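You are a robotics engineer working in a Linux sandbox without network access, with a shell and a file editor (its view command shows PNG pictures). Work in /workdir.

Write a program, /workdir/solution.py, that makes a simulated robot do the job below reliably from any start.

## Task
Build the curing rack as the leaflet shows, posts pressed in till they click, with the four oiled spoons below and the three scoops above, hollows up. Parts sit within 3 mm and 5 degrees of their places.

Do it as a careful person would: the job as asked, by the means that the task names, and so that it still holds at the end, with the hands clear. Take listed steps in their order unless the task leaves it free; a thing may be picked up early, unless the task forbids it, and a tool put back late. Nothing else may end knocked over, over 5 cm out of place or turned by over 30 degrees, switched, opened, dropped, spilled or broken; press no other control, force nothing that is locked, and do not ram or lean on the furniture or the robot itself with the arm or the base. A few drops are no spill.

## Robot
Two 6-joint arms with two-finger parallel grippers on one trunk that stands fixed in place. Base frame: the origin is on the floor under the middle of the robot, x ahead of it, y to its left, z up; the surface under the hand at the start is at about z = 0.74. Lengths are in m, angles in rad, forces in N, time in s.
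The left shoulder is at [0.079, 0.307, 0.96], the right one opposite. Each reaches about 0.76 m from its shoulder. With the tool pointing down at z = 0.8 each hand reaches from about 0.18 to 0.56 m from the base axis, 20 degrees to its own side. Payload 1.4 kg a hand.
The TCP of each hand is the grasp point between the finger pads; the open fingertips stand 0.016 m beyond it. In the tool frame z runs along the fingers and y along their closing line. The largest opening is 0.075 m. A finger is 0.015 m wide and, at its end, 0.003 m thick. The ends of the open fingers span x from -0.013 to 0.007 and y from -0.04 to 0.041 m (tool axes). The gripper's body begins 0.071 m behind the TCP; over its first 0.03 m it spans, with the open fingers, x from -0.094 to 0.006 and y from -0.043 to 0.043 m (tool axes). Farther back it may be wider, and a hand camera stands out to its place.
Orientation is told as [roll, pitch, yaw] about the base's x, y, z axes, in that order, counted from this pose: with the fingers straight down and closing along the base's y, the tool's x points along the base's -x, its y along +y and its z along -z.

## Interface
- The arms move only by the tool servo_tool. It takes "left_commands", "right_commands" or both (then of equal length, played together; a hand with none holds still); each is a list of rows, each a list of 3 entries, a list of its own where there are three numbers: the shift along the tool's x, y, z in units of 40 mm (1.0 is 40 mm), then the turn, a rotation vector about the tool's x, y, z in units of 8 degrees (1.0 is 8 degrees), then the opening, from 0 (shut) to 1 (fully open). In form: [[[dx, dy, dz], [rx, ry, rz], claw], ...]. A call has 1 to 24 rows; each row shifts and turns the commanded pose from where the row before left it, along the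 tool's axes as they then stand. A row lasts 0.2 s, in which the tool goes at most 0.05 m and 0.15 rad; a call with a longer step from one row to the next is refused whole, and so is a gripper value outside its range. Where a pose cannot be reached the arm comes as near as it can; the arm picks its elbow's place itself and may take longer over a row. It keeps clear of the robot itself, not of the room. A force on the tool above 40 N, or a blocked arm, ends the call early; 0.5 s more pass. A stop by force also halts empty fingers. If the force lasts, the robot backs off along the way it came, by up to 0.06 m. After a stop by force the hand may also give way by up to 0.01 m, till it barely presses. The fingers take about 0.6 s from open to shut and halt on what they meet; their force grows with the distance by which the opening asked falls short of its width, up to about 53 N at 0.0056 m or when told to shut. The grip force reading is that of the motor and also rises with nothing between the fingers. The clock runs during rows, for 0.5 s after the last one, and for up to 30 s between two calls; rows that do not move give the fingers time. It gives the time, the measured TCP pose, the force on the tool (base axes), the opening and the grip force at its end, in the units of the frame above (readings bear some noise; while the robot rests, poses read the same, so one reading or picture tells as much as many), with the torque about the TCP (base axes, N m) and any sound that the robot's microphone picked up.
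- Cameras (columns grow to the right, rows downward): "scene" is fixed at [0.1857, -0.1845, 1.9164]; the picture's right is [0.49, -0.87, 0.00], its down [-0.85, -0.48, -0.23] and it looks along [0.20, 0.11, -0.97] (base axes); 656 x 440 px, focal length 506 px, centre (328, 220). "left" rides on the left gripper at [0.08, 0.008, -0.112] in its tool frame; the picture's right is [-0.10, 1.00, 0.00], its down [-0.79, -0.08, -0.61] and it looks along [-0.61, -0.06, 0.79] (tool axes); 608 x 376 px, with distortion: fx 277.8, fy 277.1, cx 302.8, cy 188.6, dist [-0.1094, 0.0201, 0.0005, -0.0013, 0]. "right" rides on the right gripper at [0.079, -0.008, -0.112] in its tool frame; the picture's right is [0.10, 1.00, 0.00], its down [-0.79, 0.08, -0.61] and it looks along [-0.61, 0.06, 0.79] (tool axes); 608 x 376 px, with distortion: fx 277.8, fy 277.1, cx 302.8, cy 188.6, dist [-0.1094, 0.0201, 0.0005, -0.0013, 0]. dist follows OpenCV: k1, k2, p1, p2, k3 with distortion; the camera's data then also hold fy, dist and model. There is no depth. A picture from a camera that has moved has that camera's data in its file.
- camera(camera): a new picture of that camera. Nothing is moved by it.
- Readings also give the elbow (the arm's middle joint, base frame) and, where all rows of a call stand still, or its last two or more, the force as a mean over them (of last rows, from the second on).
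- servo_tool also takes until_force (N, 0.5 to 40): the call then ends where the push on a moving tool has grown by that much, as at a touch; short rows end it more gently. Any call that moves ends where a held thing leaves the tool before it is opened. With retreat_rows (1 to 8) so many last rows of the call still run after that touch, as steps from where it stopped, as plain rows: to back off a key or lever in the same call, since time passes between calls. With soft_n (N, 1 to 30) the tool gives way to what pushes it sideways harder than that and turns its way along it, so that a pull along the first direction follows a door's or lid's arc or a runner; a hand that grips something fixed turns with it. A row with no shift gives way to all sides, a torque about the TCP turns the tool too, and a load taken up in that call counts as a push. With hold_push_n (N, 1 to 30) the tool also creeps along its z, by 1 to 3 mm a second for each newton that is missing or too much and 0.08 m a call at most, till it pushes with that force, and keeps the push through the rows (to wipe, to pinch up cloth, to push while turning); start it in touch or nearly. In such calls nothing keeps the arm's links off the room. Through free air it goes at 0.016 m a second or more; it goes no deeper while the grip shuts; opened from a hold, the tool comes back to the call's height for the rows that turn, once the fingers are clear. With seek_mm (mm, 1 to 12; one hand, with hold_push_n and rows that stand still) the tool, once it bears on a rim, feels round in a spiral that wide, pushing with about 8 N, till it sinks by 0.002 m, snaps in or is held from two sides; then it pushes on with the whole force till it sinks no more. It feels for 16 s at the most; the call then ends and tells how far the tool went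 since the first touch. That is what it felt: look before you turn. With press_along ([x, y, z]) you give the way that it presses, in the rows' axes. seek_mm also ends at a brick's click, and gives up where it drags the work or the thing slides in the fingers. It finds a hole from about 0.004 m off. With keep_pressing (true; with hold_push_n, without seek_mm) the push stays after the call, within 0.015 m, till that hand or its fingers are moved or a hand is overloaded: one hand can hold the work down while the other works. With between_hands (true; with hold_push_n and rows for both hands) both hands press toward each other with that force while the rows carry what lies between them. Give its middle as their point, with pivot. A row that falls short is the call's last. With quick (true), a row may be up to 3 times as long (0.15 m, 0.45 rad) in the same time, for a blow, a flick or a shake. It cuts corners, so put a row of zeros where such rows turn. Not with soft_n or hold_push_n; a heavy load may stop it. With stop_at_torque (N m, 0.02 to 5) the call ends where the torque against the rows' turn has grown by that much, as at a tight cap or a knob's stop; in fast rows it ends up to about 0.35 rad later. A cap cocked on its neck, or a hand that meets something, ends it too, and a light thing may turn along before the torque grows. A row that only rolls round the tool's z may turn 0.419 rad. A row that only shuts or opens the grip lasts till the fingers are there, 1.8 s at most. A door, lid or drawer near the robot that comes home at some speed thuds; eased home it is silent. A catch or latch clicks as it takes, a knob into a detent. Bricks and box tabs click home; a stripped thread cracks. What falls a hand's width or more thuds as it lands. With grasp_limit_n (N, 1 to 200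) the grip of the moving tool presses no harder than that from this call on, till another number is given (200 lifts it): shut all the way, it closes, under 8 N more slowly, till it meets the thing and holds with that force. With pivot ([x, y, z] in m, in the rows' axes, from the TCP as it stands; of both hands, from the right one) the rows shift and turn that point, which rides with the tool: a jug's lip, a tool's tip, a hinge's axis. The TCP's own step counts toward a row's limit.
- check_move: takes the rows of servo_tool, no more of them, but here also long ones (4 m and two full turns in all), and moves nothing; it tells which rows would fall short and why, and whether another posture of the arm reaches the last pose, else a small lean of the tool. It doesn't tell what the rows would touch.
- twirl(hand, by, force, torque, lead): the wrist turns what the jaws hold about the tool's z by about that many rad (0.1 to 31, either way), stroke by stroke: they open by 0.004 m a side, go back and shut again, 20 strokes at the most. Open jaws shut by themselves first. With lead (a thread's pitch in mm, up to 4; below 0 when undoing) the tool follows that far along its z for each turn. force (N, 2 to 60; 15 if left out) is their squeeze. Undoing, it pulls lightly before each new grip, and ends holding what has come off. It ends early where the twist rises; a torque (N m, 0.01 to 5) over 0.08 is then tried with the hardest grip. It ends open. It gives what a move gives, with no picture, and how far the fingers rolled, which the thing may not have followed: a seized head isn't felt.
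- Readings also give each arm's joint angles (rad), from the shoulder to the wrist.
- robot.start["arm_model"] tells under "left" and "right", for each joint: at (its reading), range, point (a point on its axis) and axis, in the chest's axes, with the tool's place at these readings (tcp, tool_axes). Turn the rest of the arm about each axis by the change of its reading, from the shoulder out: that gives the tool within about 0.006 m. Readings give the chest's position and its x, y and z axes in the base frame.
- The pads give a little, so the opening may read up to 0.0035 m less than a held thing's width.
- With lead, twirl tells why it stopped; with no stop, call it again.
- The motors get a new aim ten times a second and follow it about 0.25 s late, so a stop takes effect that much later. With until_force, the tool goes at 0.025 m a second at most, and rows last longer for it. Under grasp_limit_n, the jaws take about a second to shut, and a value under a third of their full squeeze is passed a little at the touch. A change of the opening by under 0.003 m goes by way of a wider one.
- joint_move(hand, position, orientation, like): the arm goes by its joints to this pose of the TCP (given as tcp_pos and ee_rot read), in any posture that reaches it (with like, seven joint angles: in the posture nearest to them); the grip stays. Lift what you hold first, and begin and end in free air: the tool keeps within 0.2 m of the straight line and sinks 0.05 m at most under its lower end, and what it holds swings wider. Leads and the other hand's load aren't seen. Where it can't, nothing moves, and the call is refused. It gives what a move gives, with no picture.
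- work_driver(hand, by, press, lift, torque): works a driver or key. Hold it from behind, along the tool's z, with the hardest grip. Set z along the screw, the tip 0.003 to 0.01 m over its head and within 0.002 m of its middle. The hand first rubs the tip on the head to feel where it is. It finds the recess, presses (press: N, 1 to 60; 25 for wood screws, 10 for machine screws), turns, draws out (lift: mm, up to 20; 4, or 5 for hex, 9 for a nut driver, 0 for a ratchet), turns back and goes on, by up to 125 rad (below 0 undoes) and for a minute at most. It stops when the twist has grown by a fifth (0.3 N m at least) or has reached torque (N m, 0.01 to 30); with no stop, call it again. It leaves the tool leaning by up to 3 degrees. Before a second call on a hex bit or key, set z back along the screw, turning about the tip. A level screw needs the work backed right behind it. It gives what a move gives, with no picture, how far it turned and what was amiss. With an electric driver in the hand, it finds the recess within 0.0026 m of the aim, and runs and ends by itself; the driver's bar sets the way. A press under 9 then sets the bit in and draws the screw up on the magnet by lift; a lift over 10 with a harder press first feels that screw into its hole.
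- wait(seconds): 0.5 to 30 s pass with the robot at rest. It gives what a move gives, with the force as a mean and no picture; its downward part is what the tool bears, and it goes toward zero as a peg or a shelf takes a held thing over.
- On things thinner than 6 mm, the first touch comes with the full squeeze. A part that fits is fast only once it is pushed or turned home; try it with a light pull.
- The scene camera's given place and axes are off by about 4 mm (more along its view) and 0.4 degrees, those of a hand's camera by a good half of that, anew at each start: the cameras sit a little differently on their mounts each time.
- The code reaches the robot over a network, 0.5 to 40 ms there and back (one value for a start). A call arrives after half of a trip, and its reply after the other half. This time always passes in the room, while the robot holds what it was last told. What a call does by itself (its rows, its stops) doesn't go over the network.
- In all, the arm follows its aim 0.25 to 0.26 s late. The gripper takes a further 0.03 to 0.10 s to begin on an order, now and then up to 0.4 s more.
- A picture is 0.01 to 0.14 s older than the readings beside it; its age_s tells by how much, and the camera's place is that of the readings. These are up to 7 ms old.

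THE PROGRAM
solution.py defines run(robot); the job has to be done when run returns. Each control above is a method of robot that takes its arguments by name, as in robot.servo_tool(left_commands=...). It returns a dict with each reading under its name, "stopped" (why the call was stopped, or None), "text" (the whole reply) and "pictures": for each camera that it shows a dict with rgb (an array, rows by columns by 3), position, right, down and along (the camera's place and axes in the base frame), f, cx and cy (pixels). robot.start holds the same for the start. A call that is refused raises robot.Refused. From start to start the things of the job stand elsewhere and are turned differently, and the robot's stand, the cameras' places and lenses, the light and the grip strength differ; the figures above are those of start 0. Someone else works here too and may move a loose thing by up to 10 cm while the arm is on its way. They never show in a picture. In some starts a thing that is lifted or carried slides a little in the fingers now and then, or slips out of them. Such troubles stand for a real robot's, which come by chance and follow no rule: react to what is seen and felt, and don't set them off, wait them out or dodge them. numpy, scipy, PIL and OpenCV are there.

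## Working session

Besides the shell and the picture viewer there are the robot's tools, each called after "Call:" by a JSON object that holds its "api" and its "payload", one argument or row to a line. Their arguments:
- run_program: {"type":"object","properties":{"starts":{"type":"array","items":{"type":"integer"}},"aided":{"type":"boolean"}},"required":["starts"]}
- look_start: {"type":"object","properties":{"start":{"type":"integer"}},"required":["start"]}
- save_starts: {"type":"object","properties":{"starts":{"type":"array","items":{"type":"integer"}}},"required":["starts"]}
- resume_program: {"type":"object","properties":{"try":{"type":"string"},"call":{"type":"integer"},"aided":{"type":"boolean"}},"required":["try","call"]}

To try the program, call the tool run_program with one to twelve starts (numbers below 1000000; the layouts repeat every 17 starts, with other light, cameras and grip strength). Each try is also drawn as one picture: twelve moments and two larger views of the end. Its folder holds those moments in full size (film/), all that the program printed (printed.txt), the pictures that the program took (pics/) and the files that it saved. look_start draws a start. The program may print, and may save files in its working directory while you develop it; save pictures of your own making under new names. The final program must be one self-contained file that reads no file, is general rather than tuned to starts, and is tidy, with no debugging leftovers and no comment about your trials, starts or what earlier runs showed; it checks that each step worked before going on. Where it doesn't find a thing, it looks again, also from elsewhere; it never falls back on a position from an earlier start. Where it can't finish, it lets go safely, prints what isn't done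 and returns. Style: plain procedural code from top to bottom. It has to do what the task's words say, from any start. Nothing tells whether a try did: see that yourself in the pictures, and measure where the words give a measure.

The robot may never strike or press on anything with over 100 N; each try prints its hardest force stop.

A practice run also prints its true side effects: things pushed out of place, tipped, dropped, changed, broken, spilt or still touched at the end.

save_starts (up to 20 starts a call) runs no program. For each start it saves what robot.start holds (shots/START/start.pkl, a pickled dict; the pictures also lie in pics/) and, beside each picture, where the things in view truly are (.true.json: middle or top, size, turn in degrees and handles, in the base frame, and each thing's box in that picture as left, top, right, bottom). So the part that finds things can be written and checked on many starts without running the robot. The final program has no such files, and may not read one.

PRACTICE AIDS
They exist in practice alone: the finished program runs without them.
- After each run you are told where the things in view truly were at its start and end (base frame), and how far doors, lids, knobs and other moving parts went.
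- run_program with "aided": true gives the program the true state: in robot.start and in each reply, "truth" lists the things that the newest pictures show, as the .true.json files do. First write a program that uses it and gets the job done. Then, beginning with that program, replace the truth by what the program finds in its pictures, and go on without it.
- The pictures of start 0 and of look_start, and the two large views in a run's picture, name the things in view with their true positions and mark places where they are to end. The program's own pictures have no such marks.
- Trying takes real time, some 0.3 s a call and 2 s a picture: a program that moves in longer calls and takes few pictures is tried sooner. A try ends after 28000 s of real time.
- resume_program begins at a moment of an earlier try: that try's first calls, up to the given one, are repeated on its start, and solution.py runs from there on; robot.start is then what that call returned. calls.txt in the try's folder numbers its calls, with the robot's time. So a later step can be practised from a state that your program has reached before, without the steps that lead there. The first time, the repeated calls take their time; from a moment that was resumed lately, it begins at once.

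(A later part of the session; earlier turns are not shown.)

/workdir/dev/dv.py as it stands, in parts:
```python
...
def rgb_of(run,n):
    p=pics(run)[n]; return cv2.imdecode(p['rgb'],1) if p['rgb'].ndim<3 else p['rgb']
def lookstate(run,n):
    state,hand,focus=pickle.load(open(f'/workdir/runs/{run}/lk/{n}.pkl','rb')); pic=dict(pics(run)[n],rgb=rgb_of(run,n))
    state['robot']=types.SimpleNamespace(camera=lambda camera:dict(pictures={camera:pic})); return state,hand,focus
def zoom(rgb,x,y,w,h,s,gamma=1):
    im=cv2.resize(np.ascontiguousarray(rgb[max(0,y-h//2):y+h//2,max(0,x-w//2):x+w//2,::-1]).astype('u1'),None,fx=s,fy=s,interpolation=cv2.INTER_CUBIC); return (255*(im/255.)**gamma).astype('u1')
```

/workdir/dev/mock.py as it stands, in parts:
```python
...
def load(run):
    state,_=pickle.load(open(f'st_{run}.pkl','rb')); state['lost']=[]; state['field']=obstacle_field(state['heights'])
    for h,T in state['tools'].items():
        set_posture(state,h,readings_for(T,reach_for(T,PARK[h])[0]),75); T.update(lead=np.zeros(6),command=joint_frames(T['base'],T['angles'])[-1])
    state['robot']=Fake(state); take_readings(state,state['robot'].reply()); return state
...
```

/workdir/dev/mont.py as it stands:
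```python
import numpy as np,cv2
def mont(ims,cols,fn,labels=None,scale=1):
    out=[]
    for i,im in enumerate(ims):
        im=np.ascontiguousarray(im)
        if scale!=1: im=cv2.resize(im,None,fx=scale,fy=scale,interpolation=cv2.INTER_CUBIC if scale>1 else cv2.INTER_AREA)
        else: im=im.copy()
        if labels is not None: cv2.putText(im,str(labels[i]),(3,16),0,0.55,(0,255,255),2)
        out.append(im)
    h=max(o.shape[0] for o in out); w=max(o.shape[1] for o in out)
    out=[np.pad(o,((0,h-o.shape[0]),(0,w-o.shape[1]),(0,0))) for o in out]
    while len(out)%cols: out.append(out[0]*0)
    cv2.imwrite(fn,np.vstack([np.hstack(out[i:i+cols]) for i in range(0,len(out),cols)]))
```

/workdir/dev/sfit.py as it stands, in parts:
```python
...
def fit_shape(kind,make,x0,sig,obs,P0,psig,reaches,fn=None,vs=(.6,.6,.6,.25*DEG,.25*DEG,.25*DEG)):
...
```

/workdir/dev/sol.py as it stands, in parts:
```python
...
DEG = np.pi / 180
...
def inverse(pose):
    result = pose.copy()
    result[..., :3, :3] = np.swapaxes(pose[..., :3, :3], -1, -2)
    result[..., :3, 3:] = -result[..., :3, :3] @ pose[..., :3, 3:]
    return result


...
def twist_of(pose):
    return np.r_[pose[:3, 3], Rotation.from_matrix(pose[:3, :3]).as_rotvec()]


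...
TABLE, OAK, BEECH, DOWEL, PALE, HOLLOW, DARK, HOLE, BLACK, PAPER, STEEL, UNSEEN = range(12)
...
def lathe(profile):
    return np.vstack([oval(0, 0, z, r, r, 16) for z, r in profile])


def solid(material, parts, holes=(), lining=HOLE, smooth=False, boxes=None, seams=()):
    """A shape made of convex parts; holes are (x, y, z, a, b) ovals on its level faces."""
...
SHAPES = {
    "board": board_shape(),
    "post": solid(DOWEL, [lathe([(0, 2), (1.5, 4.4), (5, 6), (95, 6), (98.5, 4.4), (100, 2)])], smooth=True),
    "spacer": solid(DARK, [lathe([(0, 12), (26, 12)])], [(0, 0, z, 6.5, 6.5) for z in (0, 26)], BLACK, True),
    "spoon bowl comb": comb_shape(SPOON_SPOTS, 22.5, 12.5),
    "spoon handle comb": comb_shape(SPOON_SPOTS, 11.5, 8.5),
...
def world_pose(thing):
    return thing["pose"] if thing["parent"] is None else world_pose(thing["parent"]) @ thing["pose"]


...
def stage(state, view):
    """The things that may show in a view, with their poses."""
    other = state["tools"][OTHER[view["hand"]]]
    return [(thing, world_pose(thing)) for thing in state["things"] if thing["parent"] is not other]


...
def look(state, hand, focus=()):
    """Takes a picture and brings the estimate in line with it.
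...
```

View /workdir/v/a.png

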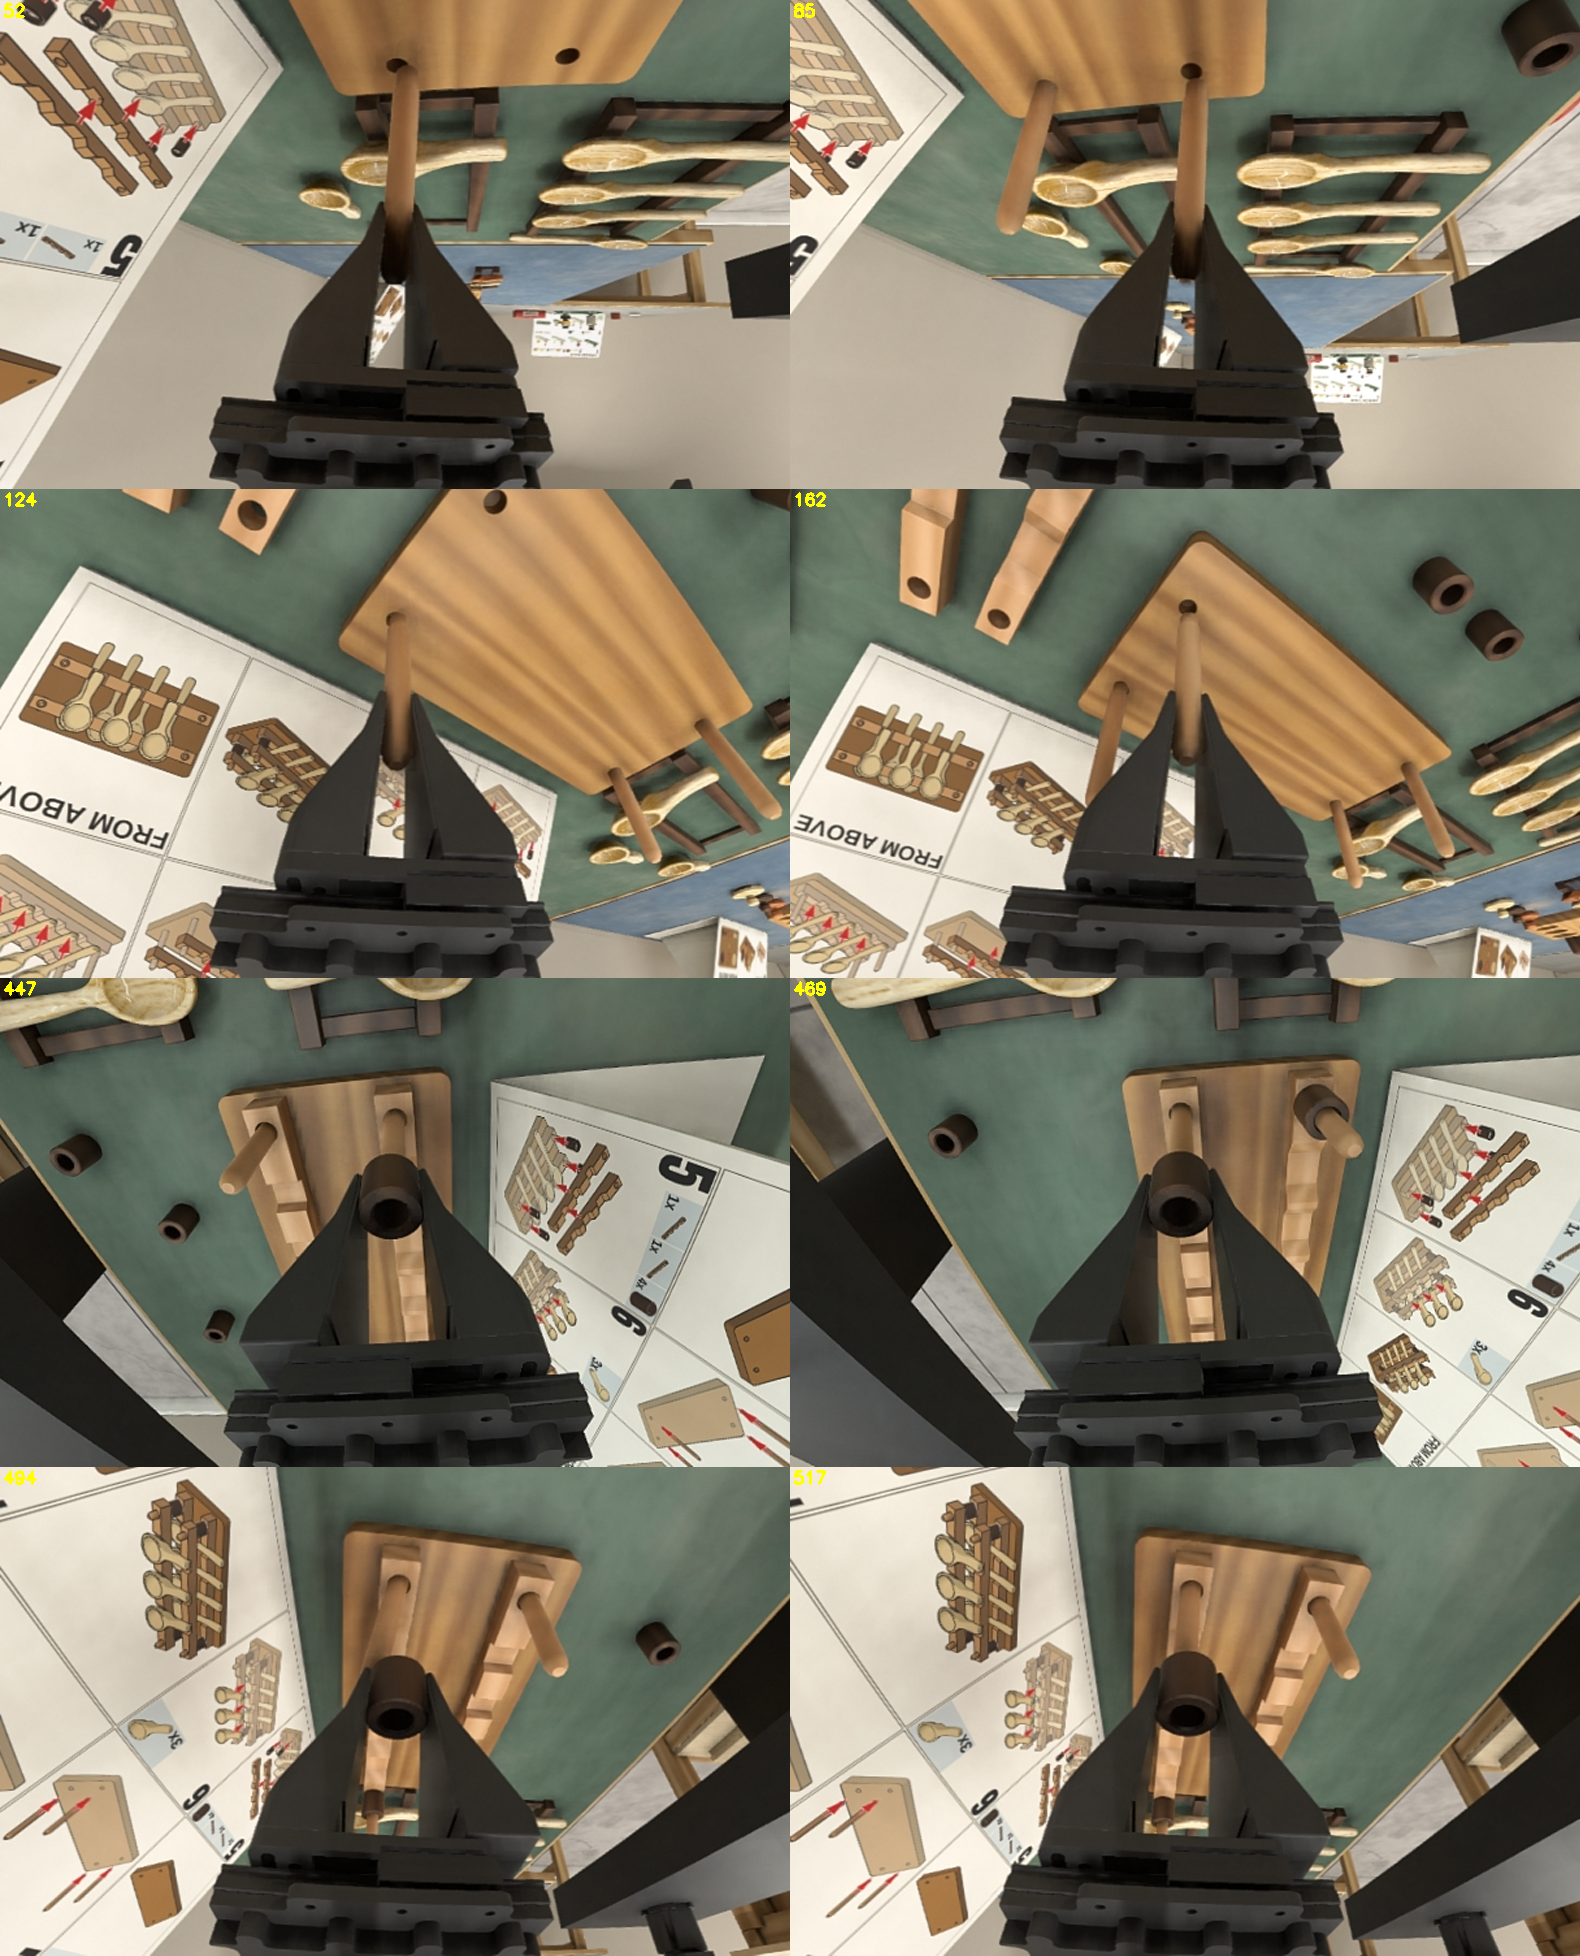

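```bash
cd /workdir/dev; sed -n 473,540p ../runs/008_start1/trace.txt | cut -c1-190; python3 - <<'E'
import cv2
from mont import mont
ns=[484,489,492,494,507,512,515,517]
mont([cv2.imread(f'../runs/008_start1/lk/{n}.jpg')[40:360,300:640] for n in ns],4,'../v/a.png',ns,1.4)
E
```

```text
[476 679s] PLAN spacer [122.  39.  40.] right at [252.  138.9  19.1] tilt 10 pinch [ 0.  0. 14.] w 24.0 cost 0.6 direct 
[478 686s]   travel left [260. 340. 280.] True err [ 0.  -0.9 -0.2]
[480 691s]   travel right [252.  138.9  56. ] True err [-0.8 -2.5 -5.2]
[481 691s]   look right tool [ 0.8  0.9  0.1 -0.3  0.1  0. ] spacer [-0.1 -0.1 -0.2  0.1 -0.  -0.2]
[482 693s]     slide [251.9 138.8  50.8] err [-0.9 -1.4 -1. ] [-0.2  0.4 -0.2] F [ 3.   7.2 -2.3]
[483 695s]     slide [251.9 138.8  19. ] err [-0.4 -0.   3.1] [-0.2 -0.3 -0.2] F [-1.3 -0.8  3.2]
[484 695s]   look right tool [-0.8  0.1 -0.9  0.  -0.2 -0. ] spacer [-0.  0. -0. -0. -0. -0.]
[485 697s]     slide [251.9 138.9  19. ] err [-0.6 -1.6 -0.3] [ 0.2 -0.1 -0. ] F [0.2 1.6 2.2]
[486 698s]     claw 0 -> 22.7
[487 699s]     slide [251.  137.2  21.3] err [ 0.2  0.2 -2.2] [-0.  -0.3 -0.1] F [ 4.3  8.9 -1.3]
[488 700s]     slide [251.  137.2  52.5] err [-0.3 -0.2 -3.6] [ 0.3  0.  -0.2] F [ 1.7  2.7 -4.2]
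[489 700s]   look right tool [ 1.4 -0.8  0.9 -0.   0.3  0.2] spacer [ 0. -0.  0.  0.  0.  0.]
[489 700s]  pick True
[491 706s]   travel right [ 488.3 -104.9  139. ] True err [-0.2 -0.3  3. ]
[492 706s]   look right tool [-0.9 -0.1 -0.1  0.1 -0.  -0.1] spacer [ 0. -0.  0.  0.  0.  0.] board [ 0.3  0.1 -0.1 -0.   0.1  0.1]
[493 708s]     slide [ 488.7 -105.2  132.6] err [ 0.9 -0.1  1.2] [ 0.1 -0.4  0.1] F [-0.4 -0.4  2.1]
[494 708s]   look right tool [-0.6  0.3 -0.1  0.  -0.  -0.1] spacer [ 0. -0.  0.  0.  0.  0.] board [ 0.2  0.  -0.  -0.   0.   0. ]
[495 710s]     slide [ 488.8 -105.4  127.5] err [-0.5 -0.4  0.6] [-0.2 -0.1 -0.4] F [-1.1  0.1  2.5]
[496 712s]     slide [ 488.8 -105.4  114.5] err [ 0.1 -2.1  1.2] [-0.1  0.6 -0.3] F [-3.2 -1.3  5.6]
[497 715s]     slide [ 488.8 -105.4   58.5] err [ -5.5 -10.   -0.2] [-1.1  2.8  0. ] F [-0.5 -3.2  4.5]
[498 716s]     claw 31.7 -> 32.0
[499 717s]     slide [ 488.1 -108.1   59.1] err [-0.9 -0.4 -2.5] [-0.2  0.3 -0.3] F [-8.8 -4.7 -0.2]
[500 719s]     slide [ 488.1 -108.1   97.2] err [ 1.3 -0.1 -2.6] [-0.2  0.2 -0.2] F [ 5.2  2.7 -2.5]
[501 719s]   FORGET spacer [ 488.5 -102.7   40.1]
[501 719s]   look right tool [ 0.4  0.1  0.9 -0.1  0.1  0.1] spacer [0. 0. 0. 0. 0. 0.]
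[501 719s]  put False
[501 719s] PLAN spacer [122.  39.  40.] right at [284.5 -65.4  19. ] tilt 10 pinch [ 0.  0. 14.] w 24.0 cost 0.7 direct 
[503 724s]   travel right [284.5 -65.4  55.8] True err [-0.8 -0.7 -0.4]
[504 724s]   look right tool [ 0.5 -0.4 -0.3  0.1  0.1 -0.1] spacer [-0.1  0.2 -0.1  0.1 -0.1 -0. ]
[505 726s]     slide [284.4 -65.3  50.7] err [1.7 2.8 0.6] [ 0.1 -0.6 -0.1] F [-3.3 -3.5  1.6]
[506 728s]     slide [284.4 -65.3  18.9] err [1.9 1.8 0.1] [-0.  -0.6  0. ] F [-3.6 -2.8  2.6]
[507 728s]   look right tool [ 0.   0.2 -0.2  0.  -0.  -0. ] spacer [ 0.1 -0.  -0.   0.1  0.  -0. ]
[508 729s]     slide [284.5 -65.3  18.9] err [ 0.5  0.5 -1.5] [ 0.2 -0.2 -0. ] F [-2.8 -3.7  2.3]
[509 730s]     claw 0 -> 22.7
[510 731s]     slide [285.5 -65.2  20.6] err [ 1.2  1.3 -1.4] [ 0.1 -0.1 -0. ] F [-0.2 -0.3 -3.4]
[511 733s]     slide [285.5 -65.2  51.9] err [ 1.7  0.5 -2.9] [ 0.1 -0.4  0.2] F [ 0.7 -0.2 -4.6]
[512 733s]   look right tool [ 0.1  0.6  0.4 -0.1  0.  -0. ] spacer [ 2.   0.1 -0.9  0.2 -1.5  0. ]
[512 733s]  pick True
[514 738s]   travel right [ 488.8 -104.2  139.1] True err [-0.7 -0.7 -1.1]
[515 738s]   look right tool [-0.1  0.1 -0.3 -0.  -0.   0. ] spacer [ 0. -0.  0.  0. -0.  0.] board [ 0.1  0.  -0.   0.   0.  -0. ]
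[516 740s]     slide [ 488.8 -104.2  133. ] err [1.2 0.2 0.8] [ 0.  -0.1 -0.2] F [ 0.8 -0.1  2. ]
[517 740s]   look right tool [-0.1 -0.1  0.1  0.   0.  -0. ] spacer [ 0.1  0.  -0.1  0.  -0.  -0. ] board [ 0.1 -0.   0.  -0.   0.  -0. ]
[518 741s]     slide [ 488.8 -104.4  128.2] err [-0.2  0.1 -0.7] [-0.1 -0.  -0.3] F [8.7 3.9 3.4]
[519 743s]     slide [ 488.8 -104.4  115.2] err [6.1 2.3 6.8] [ 1.8 -0.3 -0.5] F [ 2.3 -0.3 14.6]
[520 745s]     slide [ 488.8 -104.4  137.2] err [-0.4 -1.6 -1.8] [ 0.1  0.6 -0.2] F [-4.4 -2.  -2.2]
[521 745s]   look right tool [ 0.5 -0.1  0.8 -0.   0.1  0. ] spacer [-0. -0.  0.  0.  0. -0.] board [-0.   0.   0.1  0.  -0.   0. ]
[522 747s]     slide [ 488.9 -104.4  133.2] err [1.9 0.5 1.9] [ 0.3  0.1 -0.2] F [-10.7  -4.1  -0.9]
[523 747s]   look right tool [ 0.  -0.  -0.2  0.  -0.   0. ] spacer [-0. -0.  0.  0. -0.  0.] board [ 0. -0. -0.  0.  0.  0.]
[524 748s]     slide [ 488.9 -104.4  128.2] err [-1.1  0.2 -1.7] [-0.3 -0.  -0.1] F [5.4 2.7 1.5]
[525 750s]     slide [ 488.9 -104.4  115.2] err [1.  0.7 6.1] [ 0.3 -0.1 -0.1] F [-1.6 -1.2 10.9]
[526 752s]     slide [ 488.9 -104.4  137.2] err [ 0.6  0.2 -1.3] [ 0.2  0.1 -0. ] F [-2.9 -1.8 -2.5]
[527 752s]   look right tool [-0.2  0.2  0.2 -0.1 -0.  -0. ] spacer [ 0.  0. -0.  0. -0.  0.] board [ 0.  0.  0.  0. -0. -0.]
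[528 754s]     slide [ 488.8 -104.4  133.3] err [-1.  -0.9 -0. ] [-0.2  0.1  0.1] F [7.1 3.7 0.3]
[529 754s]   look right tool [-0.1  0.1  0.1 -0.   0.  -0. ] spacer [ 0. -0. -0.  0. -0.  0.] board [ 0.1  0.1  0.   0.   0.  -0. ]
[530 755s]     slide [ 488.8 -104.5  128.3] err [1.  0.6 2.4] [ 0.2 -0.  -0.1] F [-0.1  0.2  2.5]
[531 757s]     slide [ 488.8 -104.5  115.3] err [3.5 0.9 5.2] [ 1.3 -0.5 -0.1] F [-5.6 -2.5 12. ]
[532 759s]     slide [ 488.8 -104.5  137.3] err [-0.8 -0.1 -2.5] [-0.1  0.2 -0.1] F [3.9 1.6 1.1]
[533 759s]   look right tool [ 0.3 -0.5 -0.2  0.1  0.   0.1] spacer [-0. -0.  0.  0.  0. -0.] board [-0.  -0.1  0.   0.   0.   0. ]
[534 761s]     slide [ 488.7 -104.5  133.3] err [ 0.1 -0.3 -0.6] [ 0.1 -0.2  0.1] F [5.6 3.4 2.5]
[535 761s]   look right tool [-0.3  0.4  0.1 -0.1 -0.  -0. ] spacer [ 0.  0. -0.  0. -0.  0.] board [ 0.2  0.1 -0.   0.   0.  -0. ]
[536 762s]     slide [ 488.8 -104.7  128.2] err [-0.4  0.9 -1.3] [ 0.1 -0.1  0. ] F [5.5 0.9 1.3]
[537 764s]     slide [ 488.8 -104.7  115.2] err [5.6 1.7 5.8] [ 1.1 -0.3 -0. ] F [ 5.3  3.  12.2]
[538 766s]     slide [ 488.8 -104.7  137.2] err [3.7 0.7 0.7] [ 0.7 -0.1  0.1] F [-3.2 -1.3 -3.1]
[538 766s]  put False
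[540 768s]   travel left [260. 340. 280.] True err [-0.9  0.3  0. ]
[542 773s]   travel right [ 260. -340.  280.] True err [-1.2 -0.5  0.2]
```

View /workdir/v/a.png

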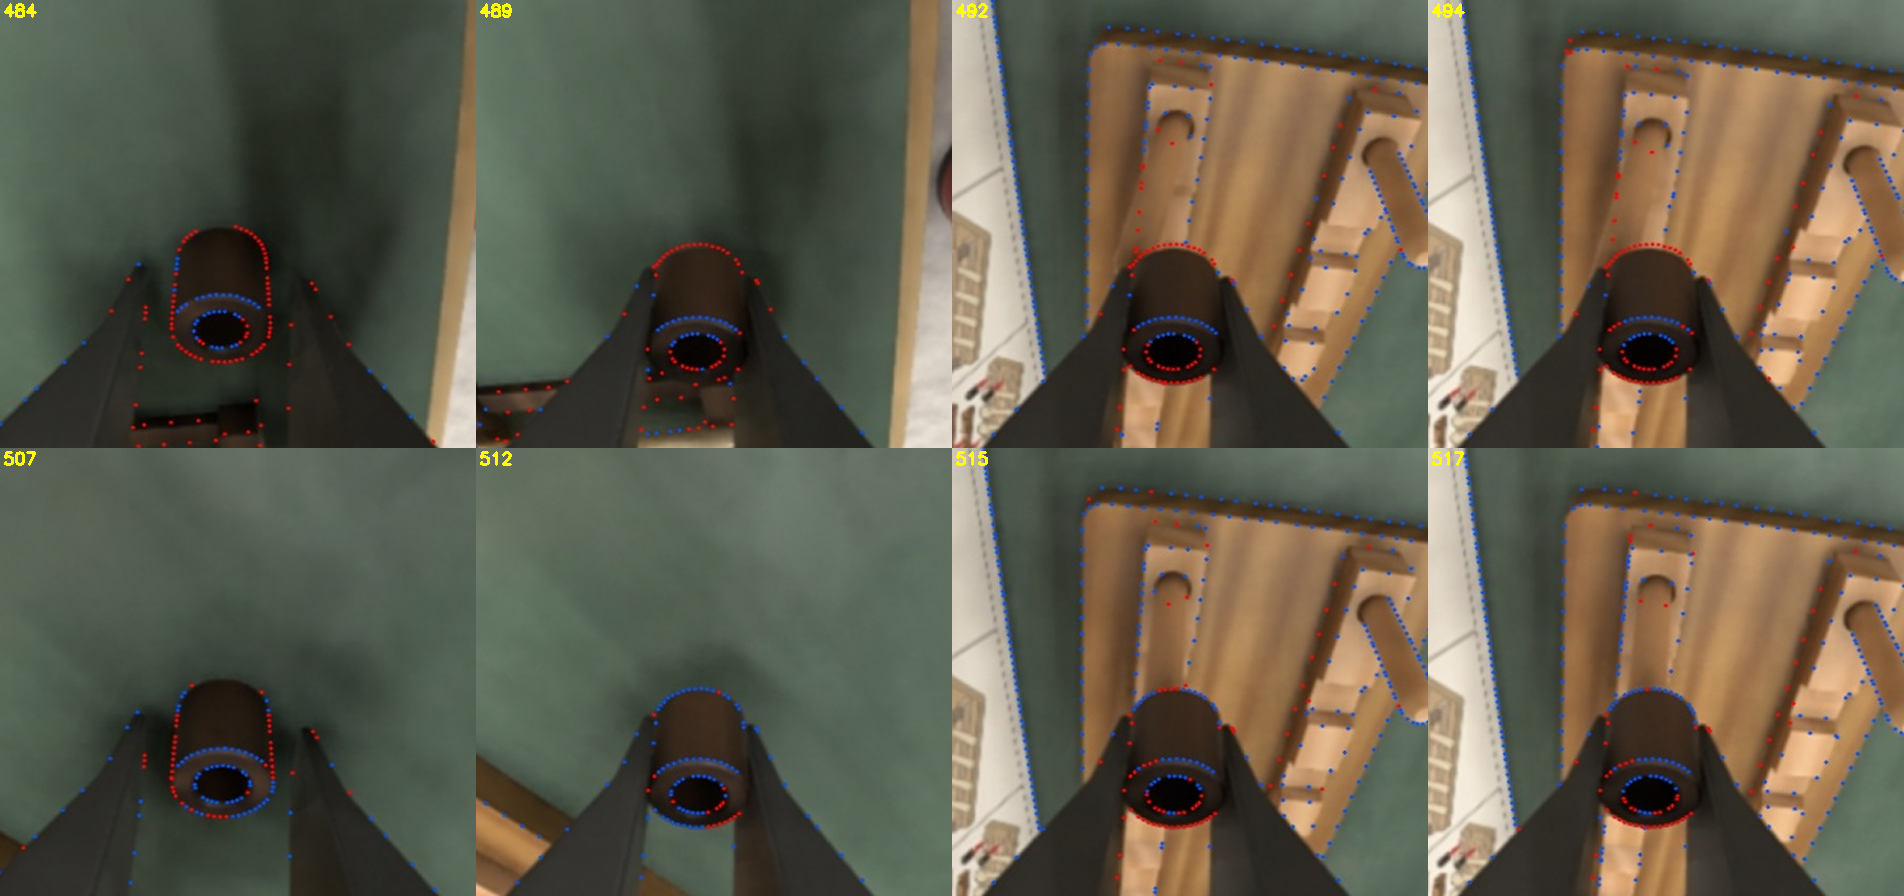

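```bash
cd /workdir/dev; cat > t.py <<'E'
from dv import *
run='008_start1'
ims=[];L=[]
for n,(x,y) in {46:(308,60),79:(310,75),119:(306,105),157:(306,105),42:(302,190),74:(302,190),114:(302,190),153:(302,190),150:(300,150),111:(300,150),68:(300,150),179:(300,150)}.items():
    ims.append(zoom(rgb_of(run,n),x,y,80,100,5.5,.6)); L.append(n)
mont(ims,4,'../v/a.png',L)
E
python3 t.py; python3 - <<'E'
import json,glob
S={}
for f in glob.glob('/workdir/shots/*/pics/*.true.json'):
    for t in json.load(open(f))['things']: S.setdefault(t['name'],set()).add((tuple(t['size']),round(t['centre'][2],4)))
for k,v in S.items(): print(k,sorted(v)[:5])
E
```

```text
drip board [((0.284, 0.15, 0.018), 0.749)]
spacer [((0.024, 0.024, 0.026), 0.753)]
spoon handle comb [((0.275, 0.022, 0.022), 0.751)]
spoon bowl comb [((0.275, 0.022, 0.022), 0.751)]
oiled spoon [((0.172, 0.04, 0.012), 0.746), ((0.172, 0.04, 0.012), 0.75), ((0.172, 0.04, 0.012), 0.751), ((0.172, 0.04, 0.012), 0.754), ((0.172, 0.04, 0.012), 0.755)]
scoop handle comb [((0.275, 0.022, 0.022), 0.751)]
scoop bowl comb [((0.275, 0.022, 0.022), 0.751)]
oiled scoop [((0.114, 0.049, 0.02), 0.75), ((0.114, 0.049, 0.02), 0.754), ((0.114, 0.049, 0.02), 0.755), ((0.114, 0.049, 0.02), 0.756), ((0.114, 0.049, 0.02), 0.757)]
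```

View /workdir/v/a.png

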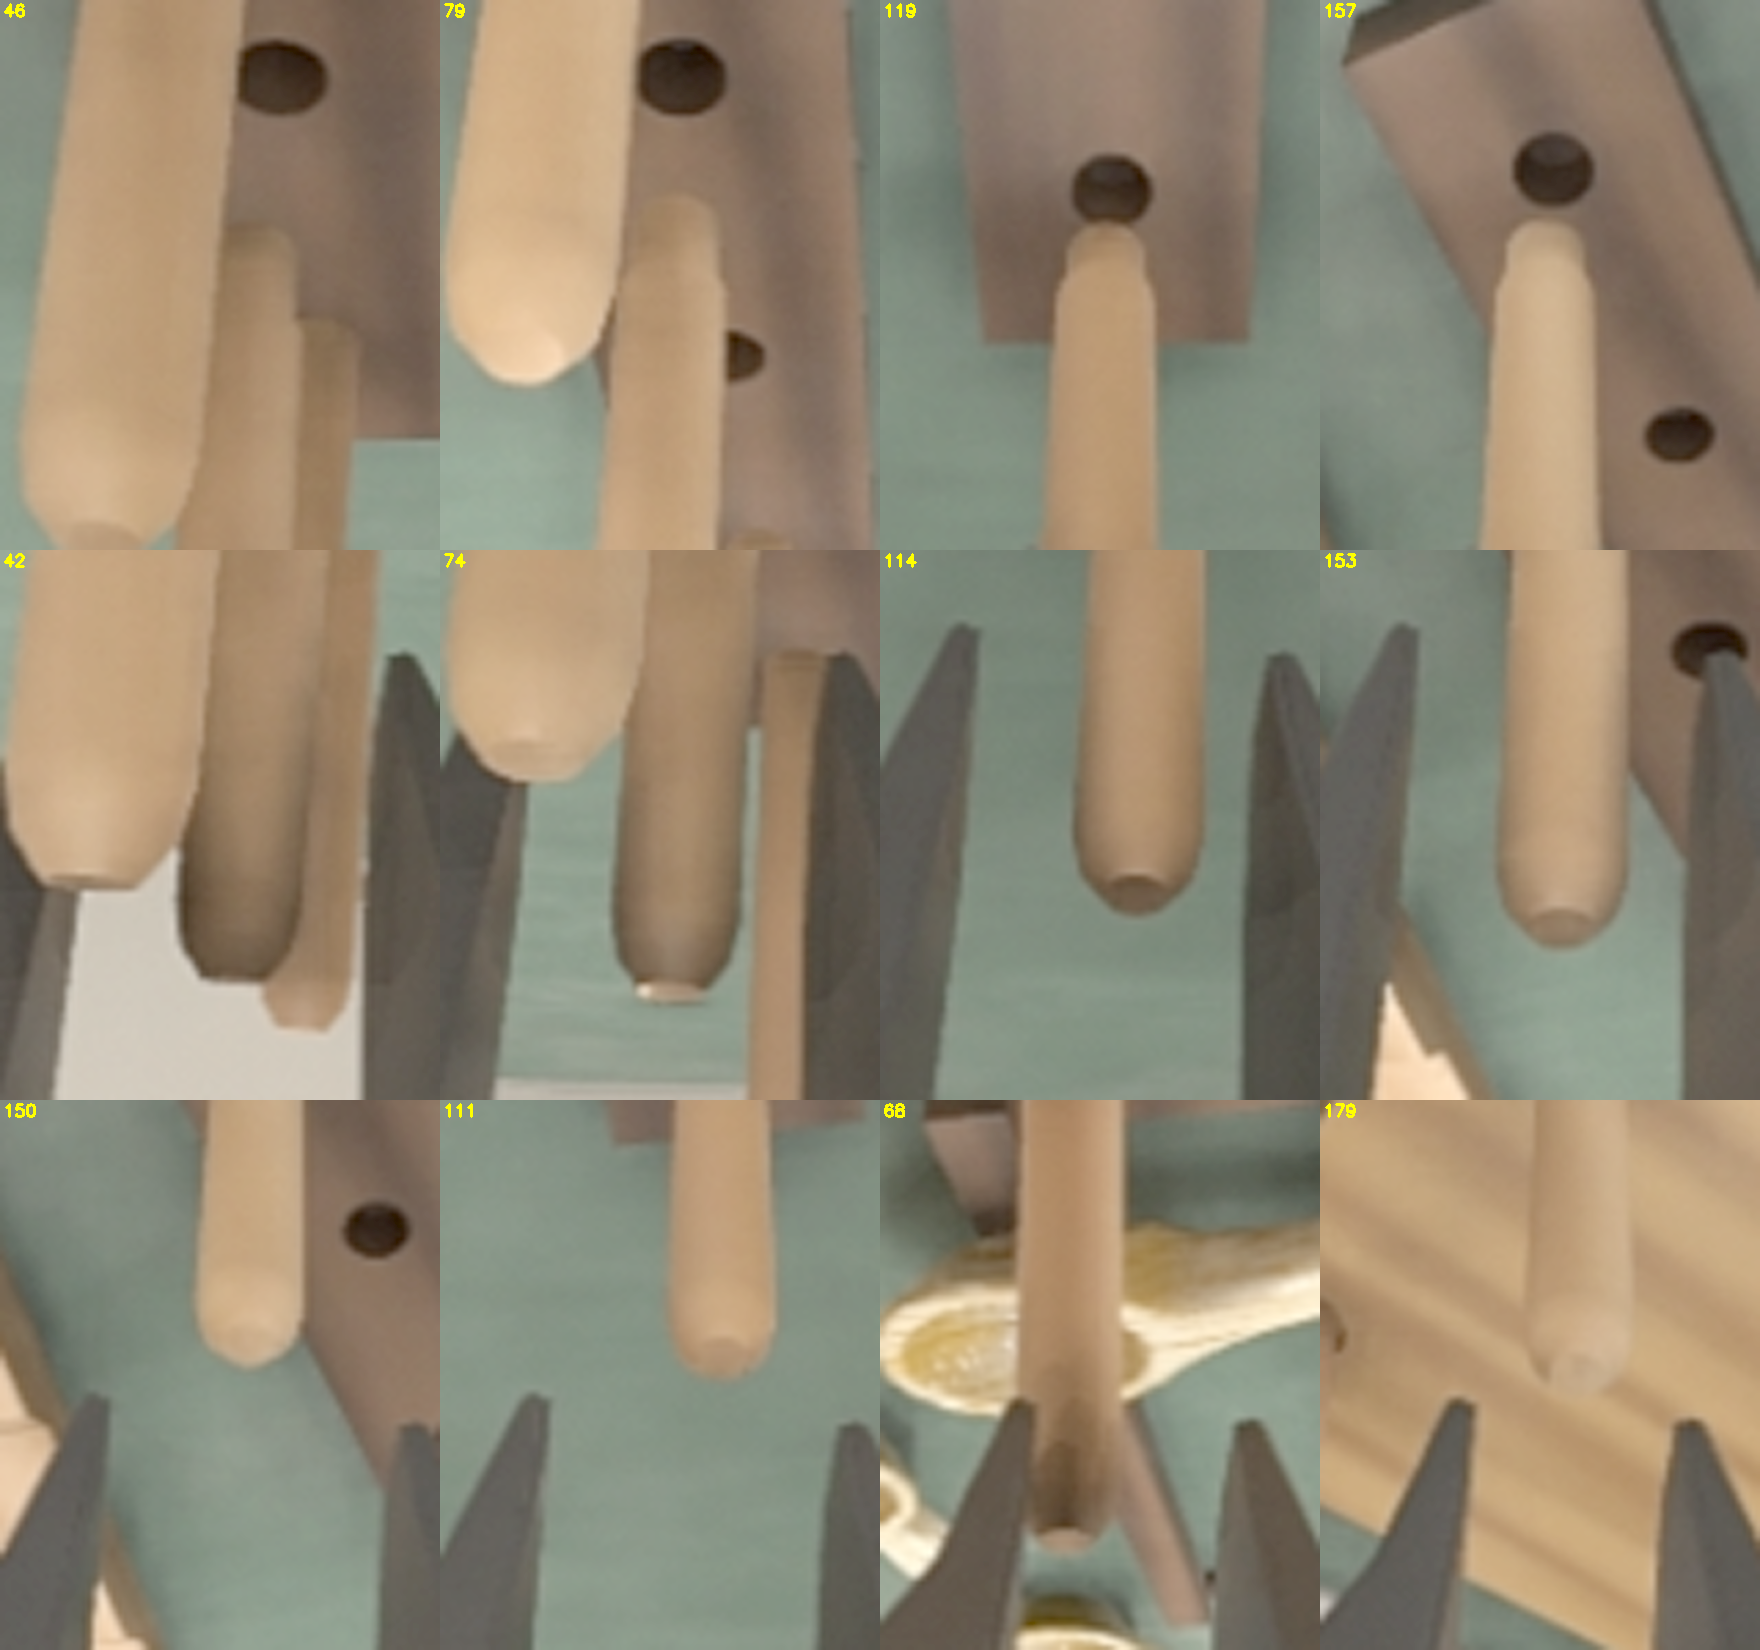

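```bash
cd /workdir/dev; cat > t.py <<'E'
from sfit import *
run='008_start1'
def gather(kind,groups):
    obs=[];P0=[]
    for c,ns in enumerate(groups):
        for n in ns:
            state,hand,focus=lookstate(run,n); th=[t for t in focus if t['kind']==kind][0]
            v=look(state,hand,focus); cam=world_pose(state['tools'][hand]['camera'])
            sc=[(t,p) for t,p in stage(state,v) if t is not th]
            P=world_pose(th)
            if n==ns[0]: P0.append(P)
            G=P0[-1]@inverse(P) if 'hand' in (th['parent'] or {}) else np.eye(4)
            if 'hand' in (th['parent'] or {}):
                if n==ns[0]: T0=state['tools'][hand]['pose']
                P0[-1]=P0[-1]; obs.append((len(P0)-1,dict(v,pose=cam),sc)) if n==ns[0] else None
            else: obs.append((c,dict(v,pose=cam),sc))
    return obs,P0
def post(x): return solid(DOWEL,[lathe([(0,x[0]-x[1]),(x[1],x[0]),(x[2],x[0]+1e-2)]),lathe([(x[2],x[5]),(x[6]-x[3],x[5]),(x[6],x[4])])],smooth=True)
x0=np.array([5,1,13,8,3,6,100.]); SHAPES['post']=post(x0)
obs,P0=gather('post',[[39,42],[71,74],[111,114],[150,153],[46],[50],[52],[79],[83],[85],[89],[119],[122],[124],[157],[160],[162]])
x,P=fit_shape('post',post,x0,np.array([1,1,3,3,1,.01,.01]),obs,P0,np.array([2,2,1.5,2*DEG,2*DEG,.01]),[5,4,3,3,2,2,2],'../v/a.png',vs=(.3,.3,.3,.1*DEG,.1*DEG,.1*DEG))
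print(x)
for p,q in zip(P,P0): print(twist_of(inverse(q)@p)[:3])
def spacer(x): return solid(DARK,[lathe([(0,x[0]-x[1]),(x[1],x[0]),(x[3]-x[1],x[0]),(x[3],x[0]-x[1])])],[(0,0,z,x[2],x[2]) for z in (0,x[3])],BLACK,True)
x0=np.array([12,.5,7,26.]); SHAPES['spacer']=spacer(x0)
obs,P0=gather('spacer',[[435,438],[457,460],[481,484],[504,507],[442],[445],[464],[467],[489],[492],[512],[515]])
x,P=fit_shape('spacer',spacer,x0,np.array([.01,1,1,.01]),obs,P0,np.array([2,2,1.5,2*DEG,2*DEG,.01]),[5,4,3,3,2,2,2],'../v/b.png',vs=(.3,.3,.3,.1*DEG,.1*DEG,.1*DEG))
print(x)
for p,q in zip(P,P0): print(twist_of(inverse(q)@p)[:3])
E
python3 t.py
```

```text
post 21 support 0.4091041236840912
[  4.92   1.41  12.53   6.9    3.04   6.   100.  ]
[ 0.04 -0.48 -0.15]
[-0.03 -0.81 -0.19]
[0.01 0.61 0.09]
[-0.   -0.5  -0.52]
[-0.18  0.1  -0.14]
[-0.19 -0.09 -0.12]
[0.53 0.48 0.53]
[ 0.98 -0.59  0.24]
[-0.05 -0.04 -0.17]
[ 0.07 -0.02 -0.13]
[ 0.21 -0.03 -0.13]
[-0.07 -0.02 -0.07]
[-0.3   0.09 -0.19]
[ 0.13  0.12 -0.16]
[-0.47  1.    0.07]
[0.06 0.07 0.02]
[ 0.44 -0.51  0.04]
spacer 16 support 0.5157360786660847
[12.    0.03  6.69 26.  ]
[ 0.08 -0.09 -0.57]
[ 0.21 -0.13 -0.33]
[-0.08 -0.15 -0.04]
[ 0.04  0.12 -0.28]
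[ 0.34 -0.01 -0.48]
[ 0.06 -0.03 -0.13]
[ 0.35  0.01 -0.52]
[ 0.13  0.01 -0.33]
[ 0.78  0.18 -0.16]
[ 1.02  0.01 -0.15]
[ 0.39  0.12 -0.29]
[ 0.11  0.04 -0.13]
```

```bash
cd /workdir/v; python3 -c "
import cv2,numpy as np
cv2.imwrite('a.png',np.vstack([cv2.imread('a.png'),cv2.imread('b.png')]))"
```

```text
(no output)
```

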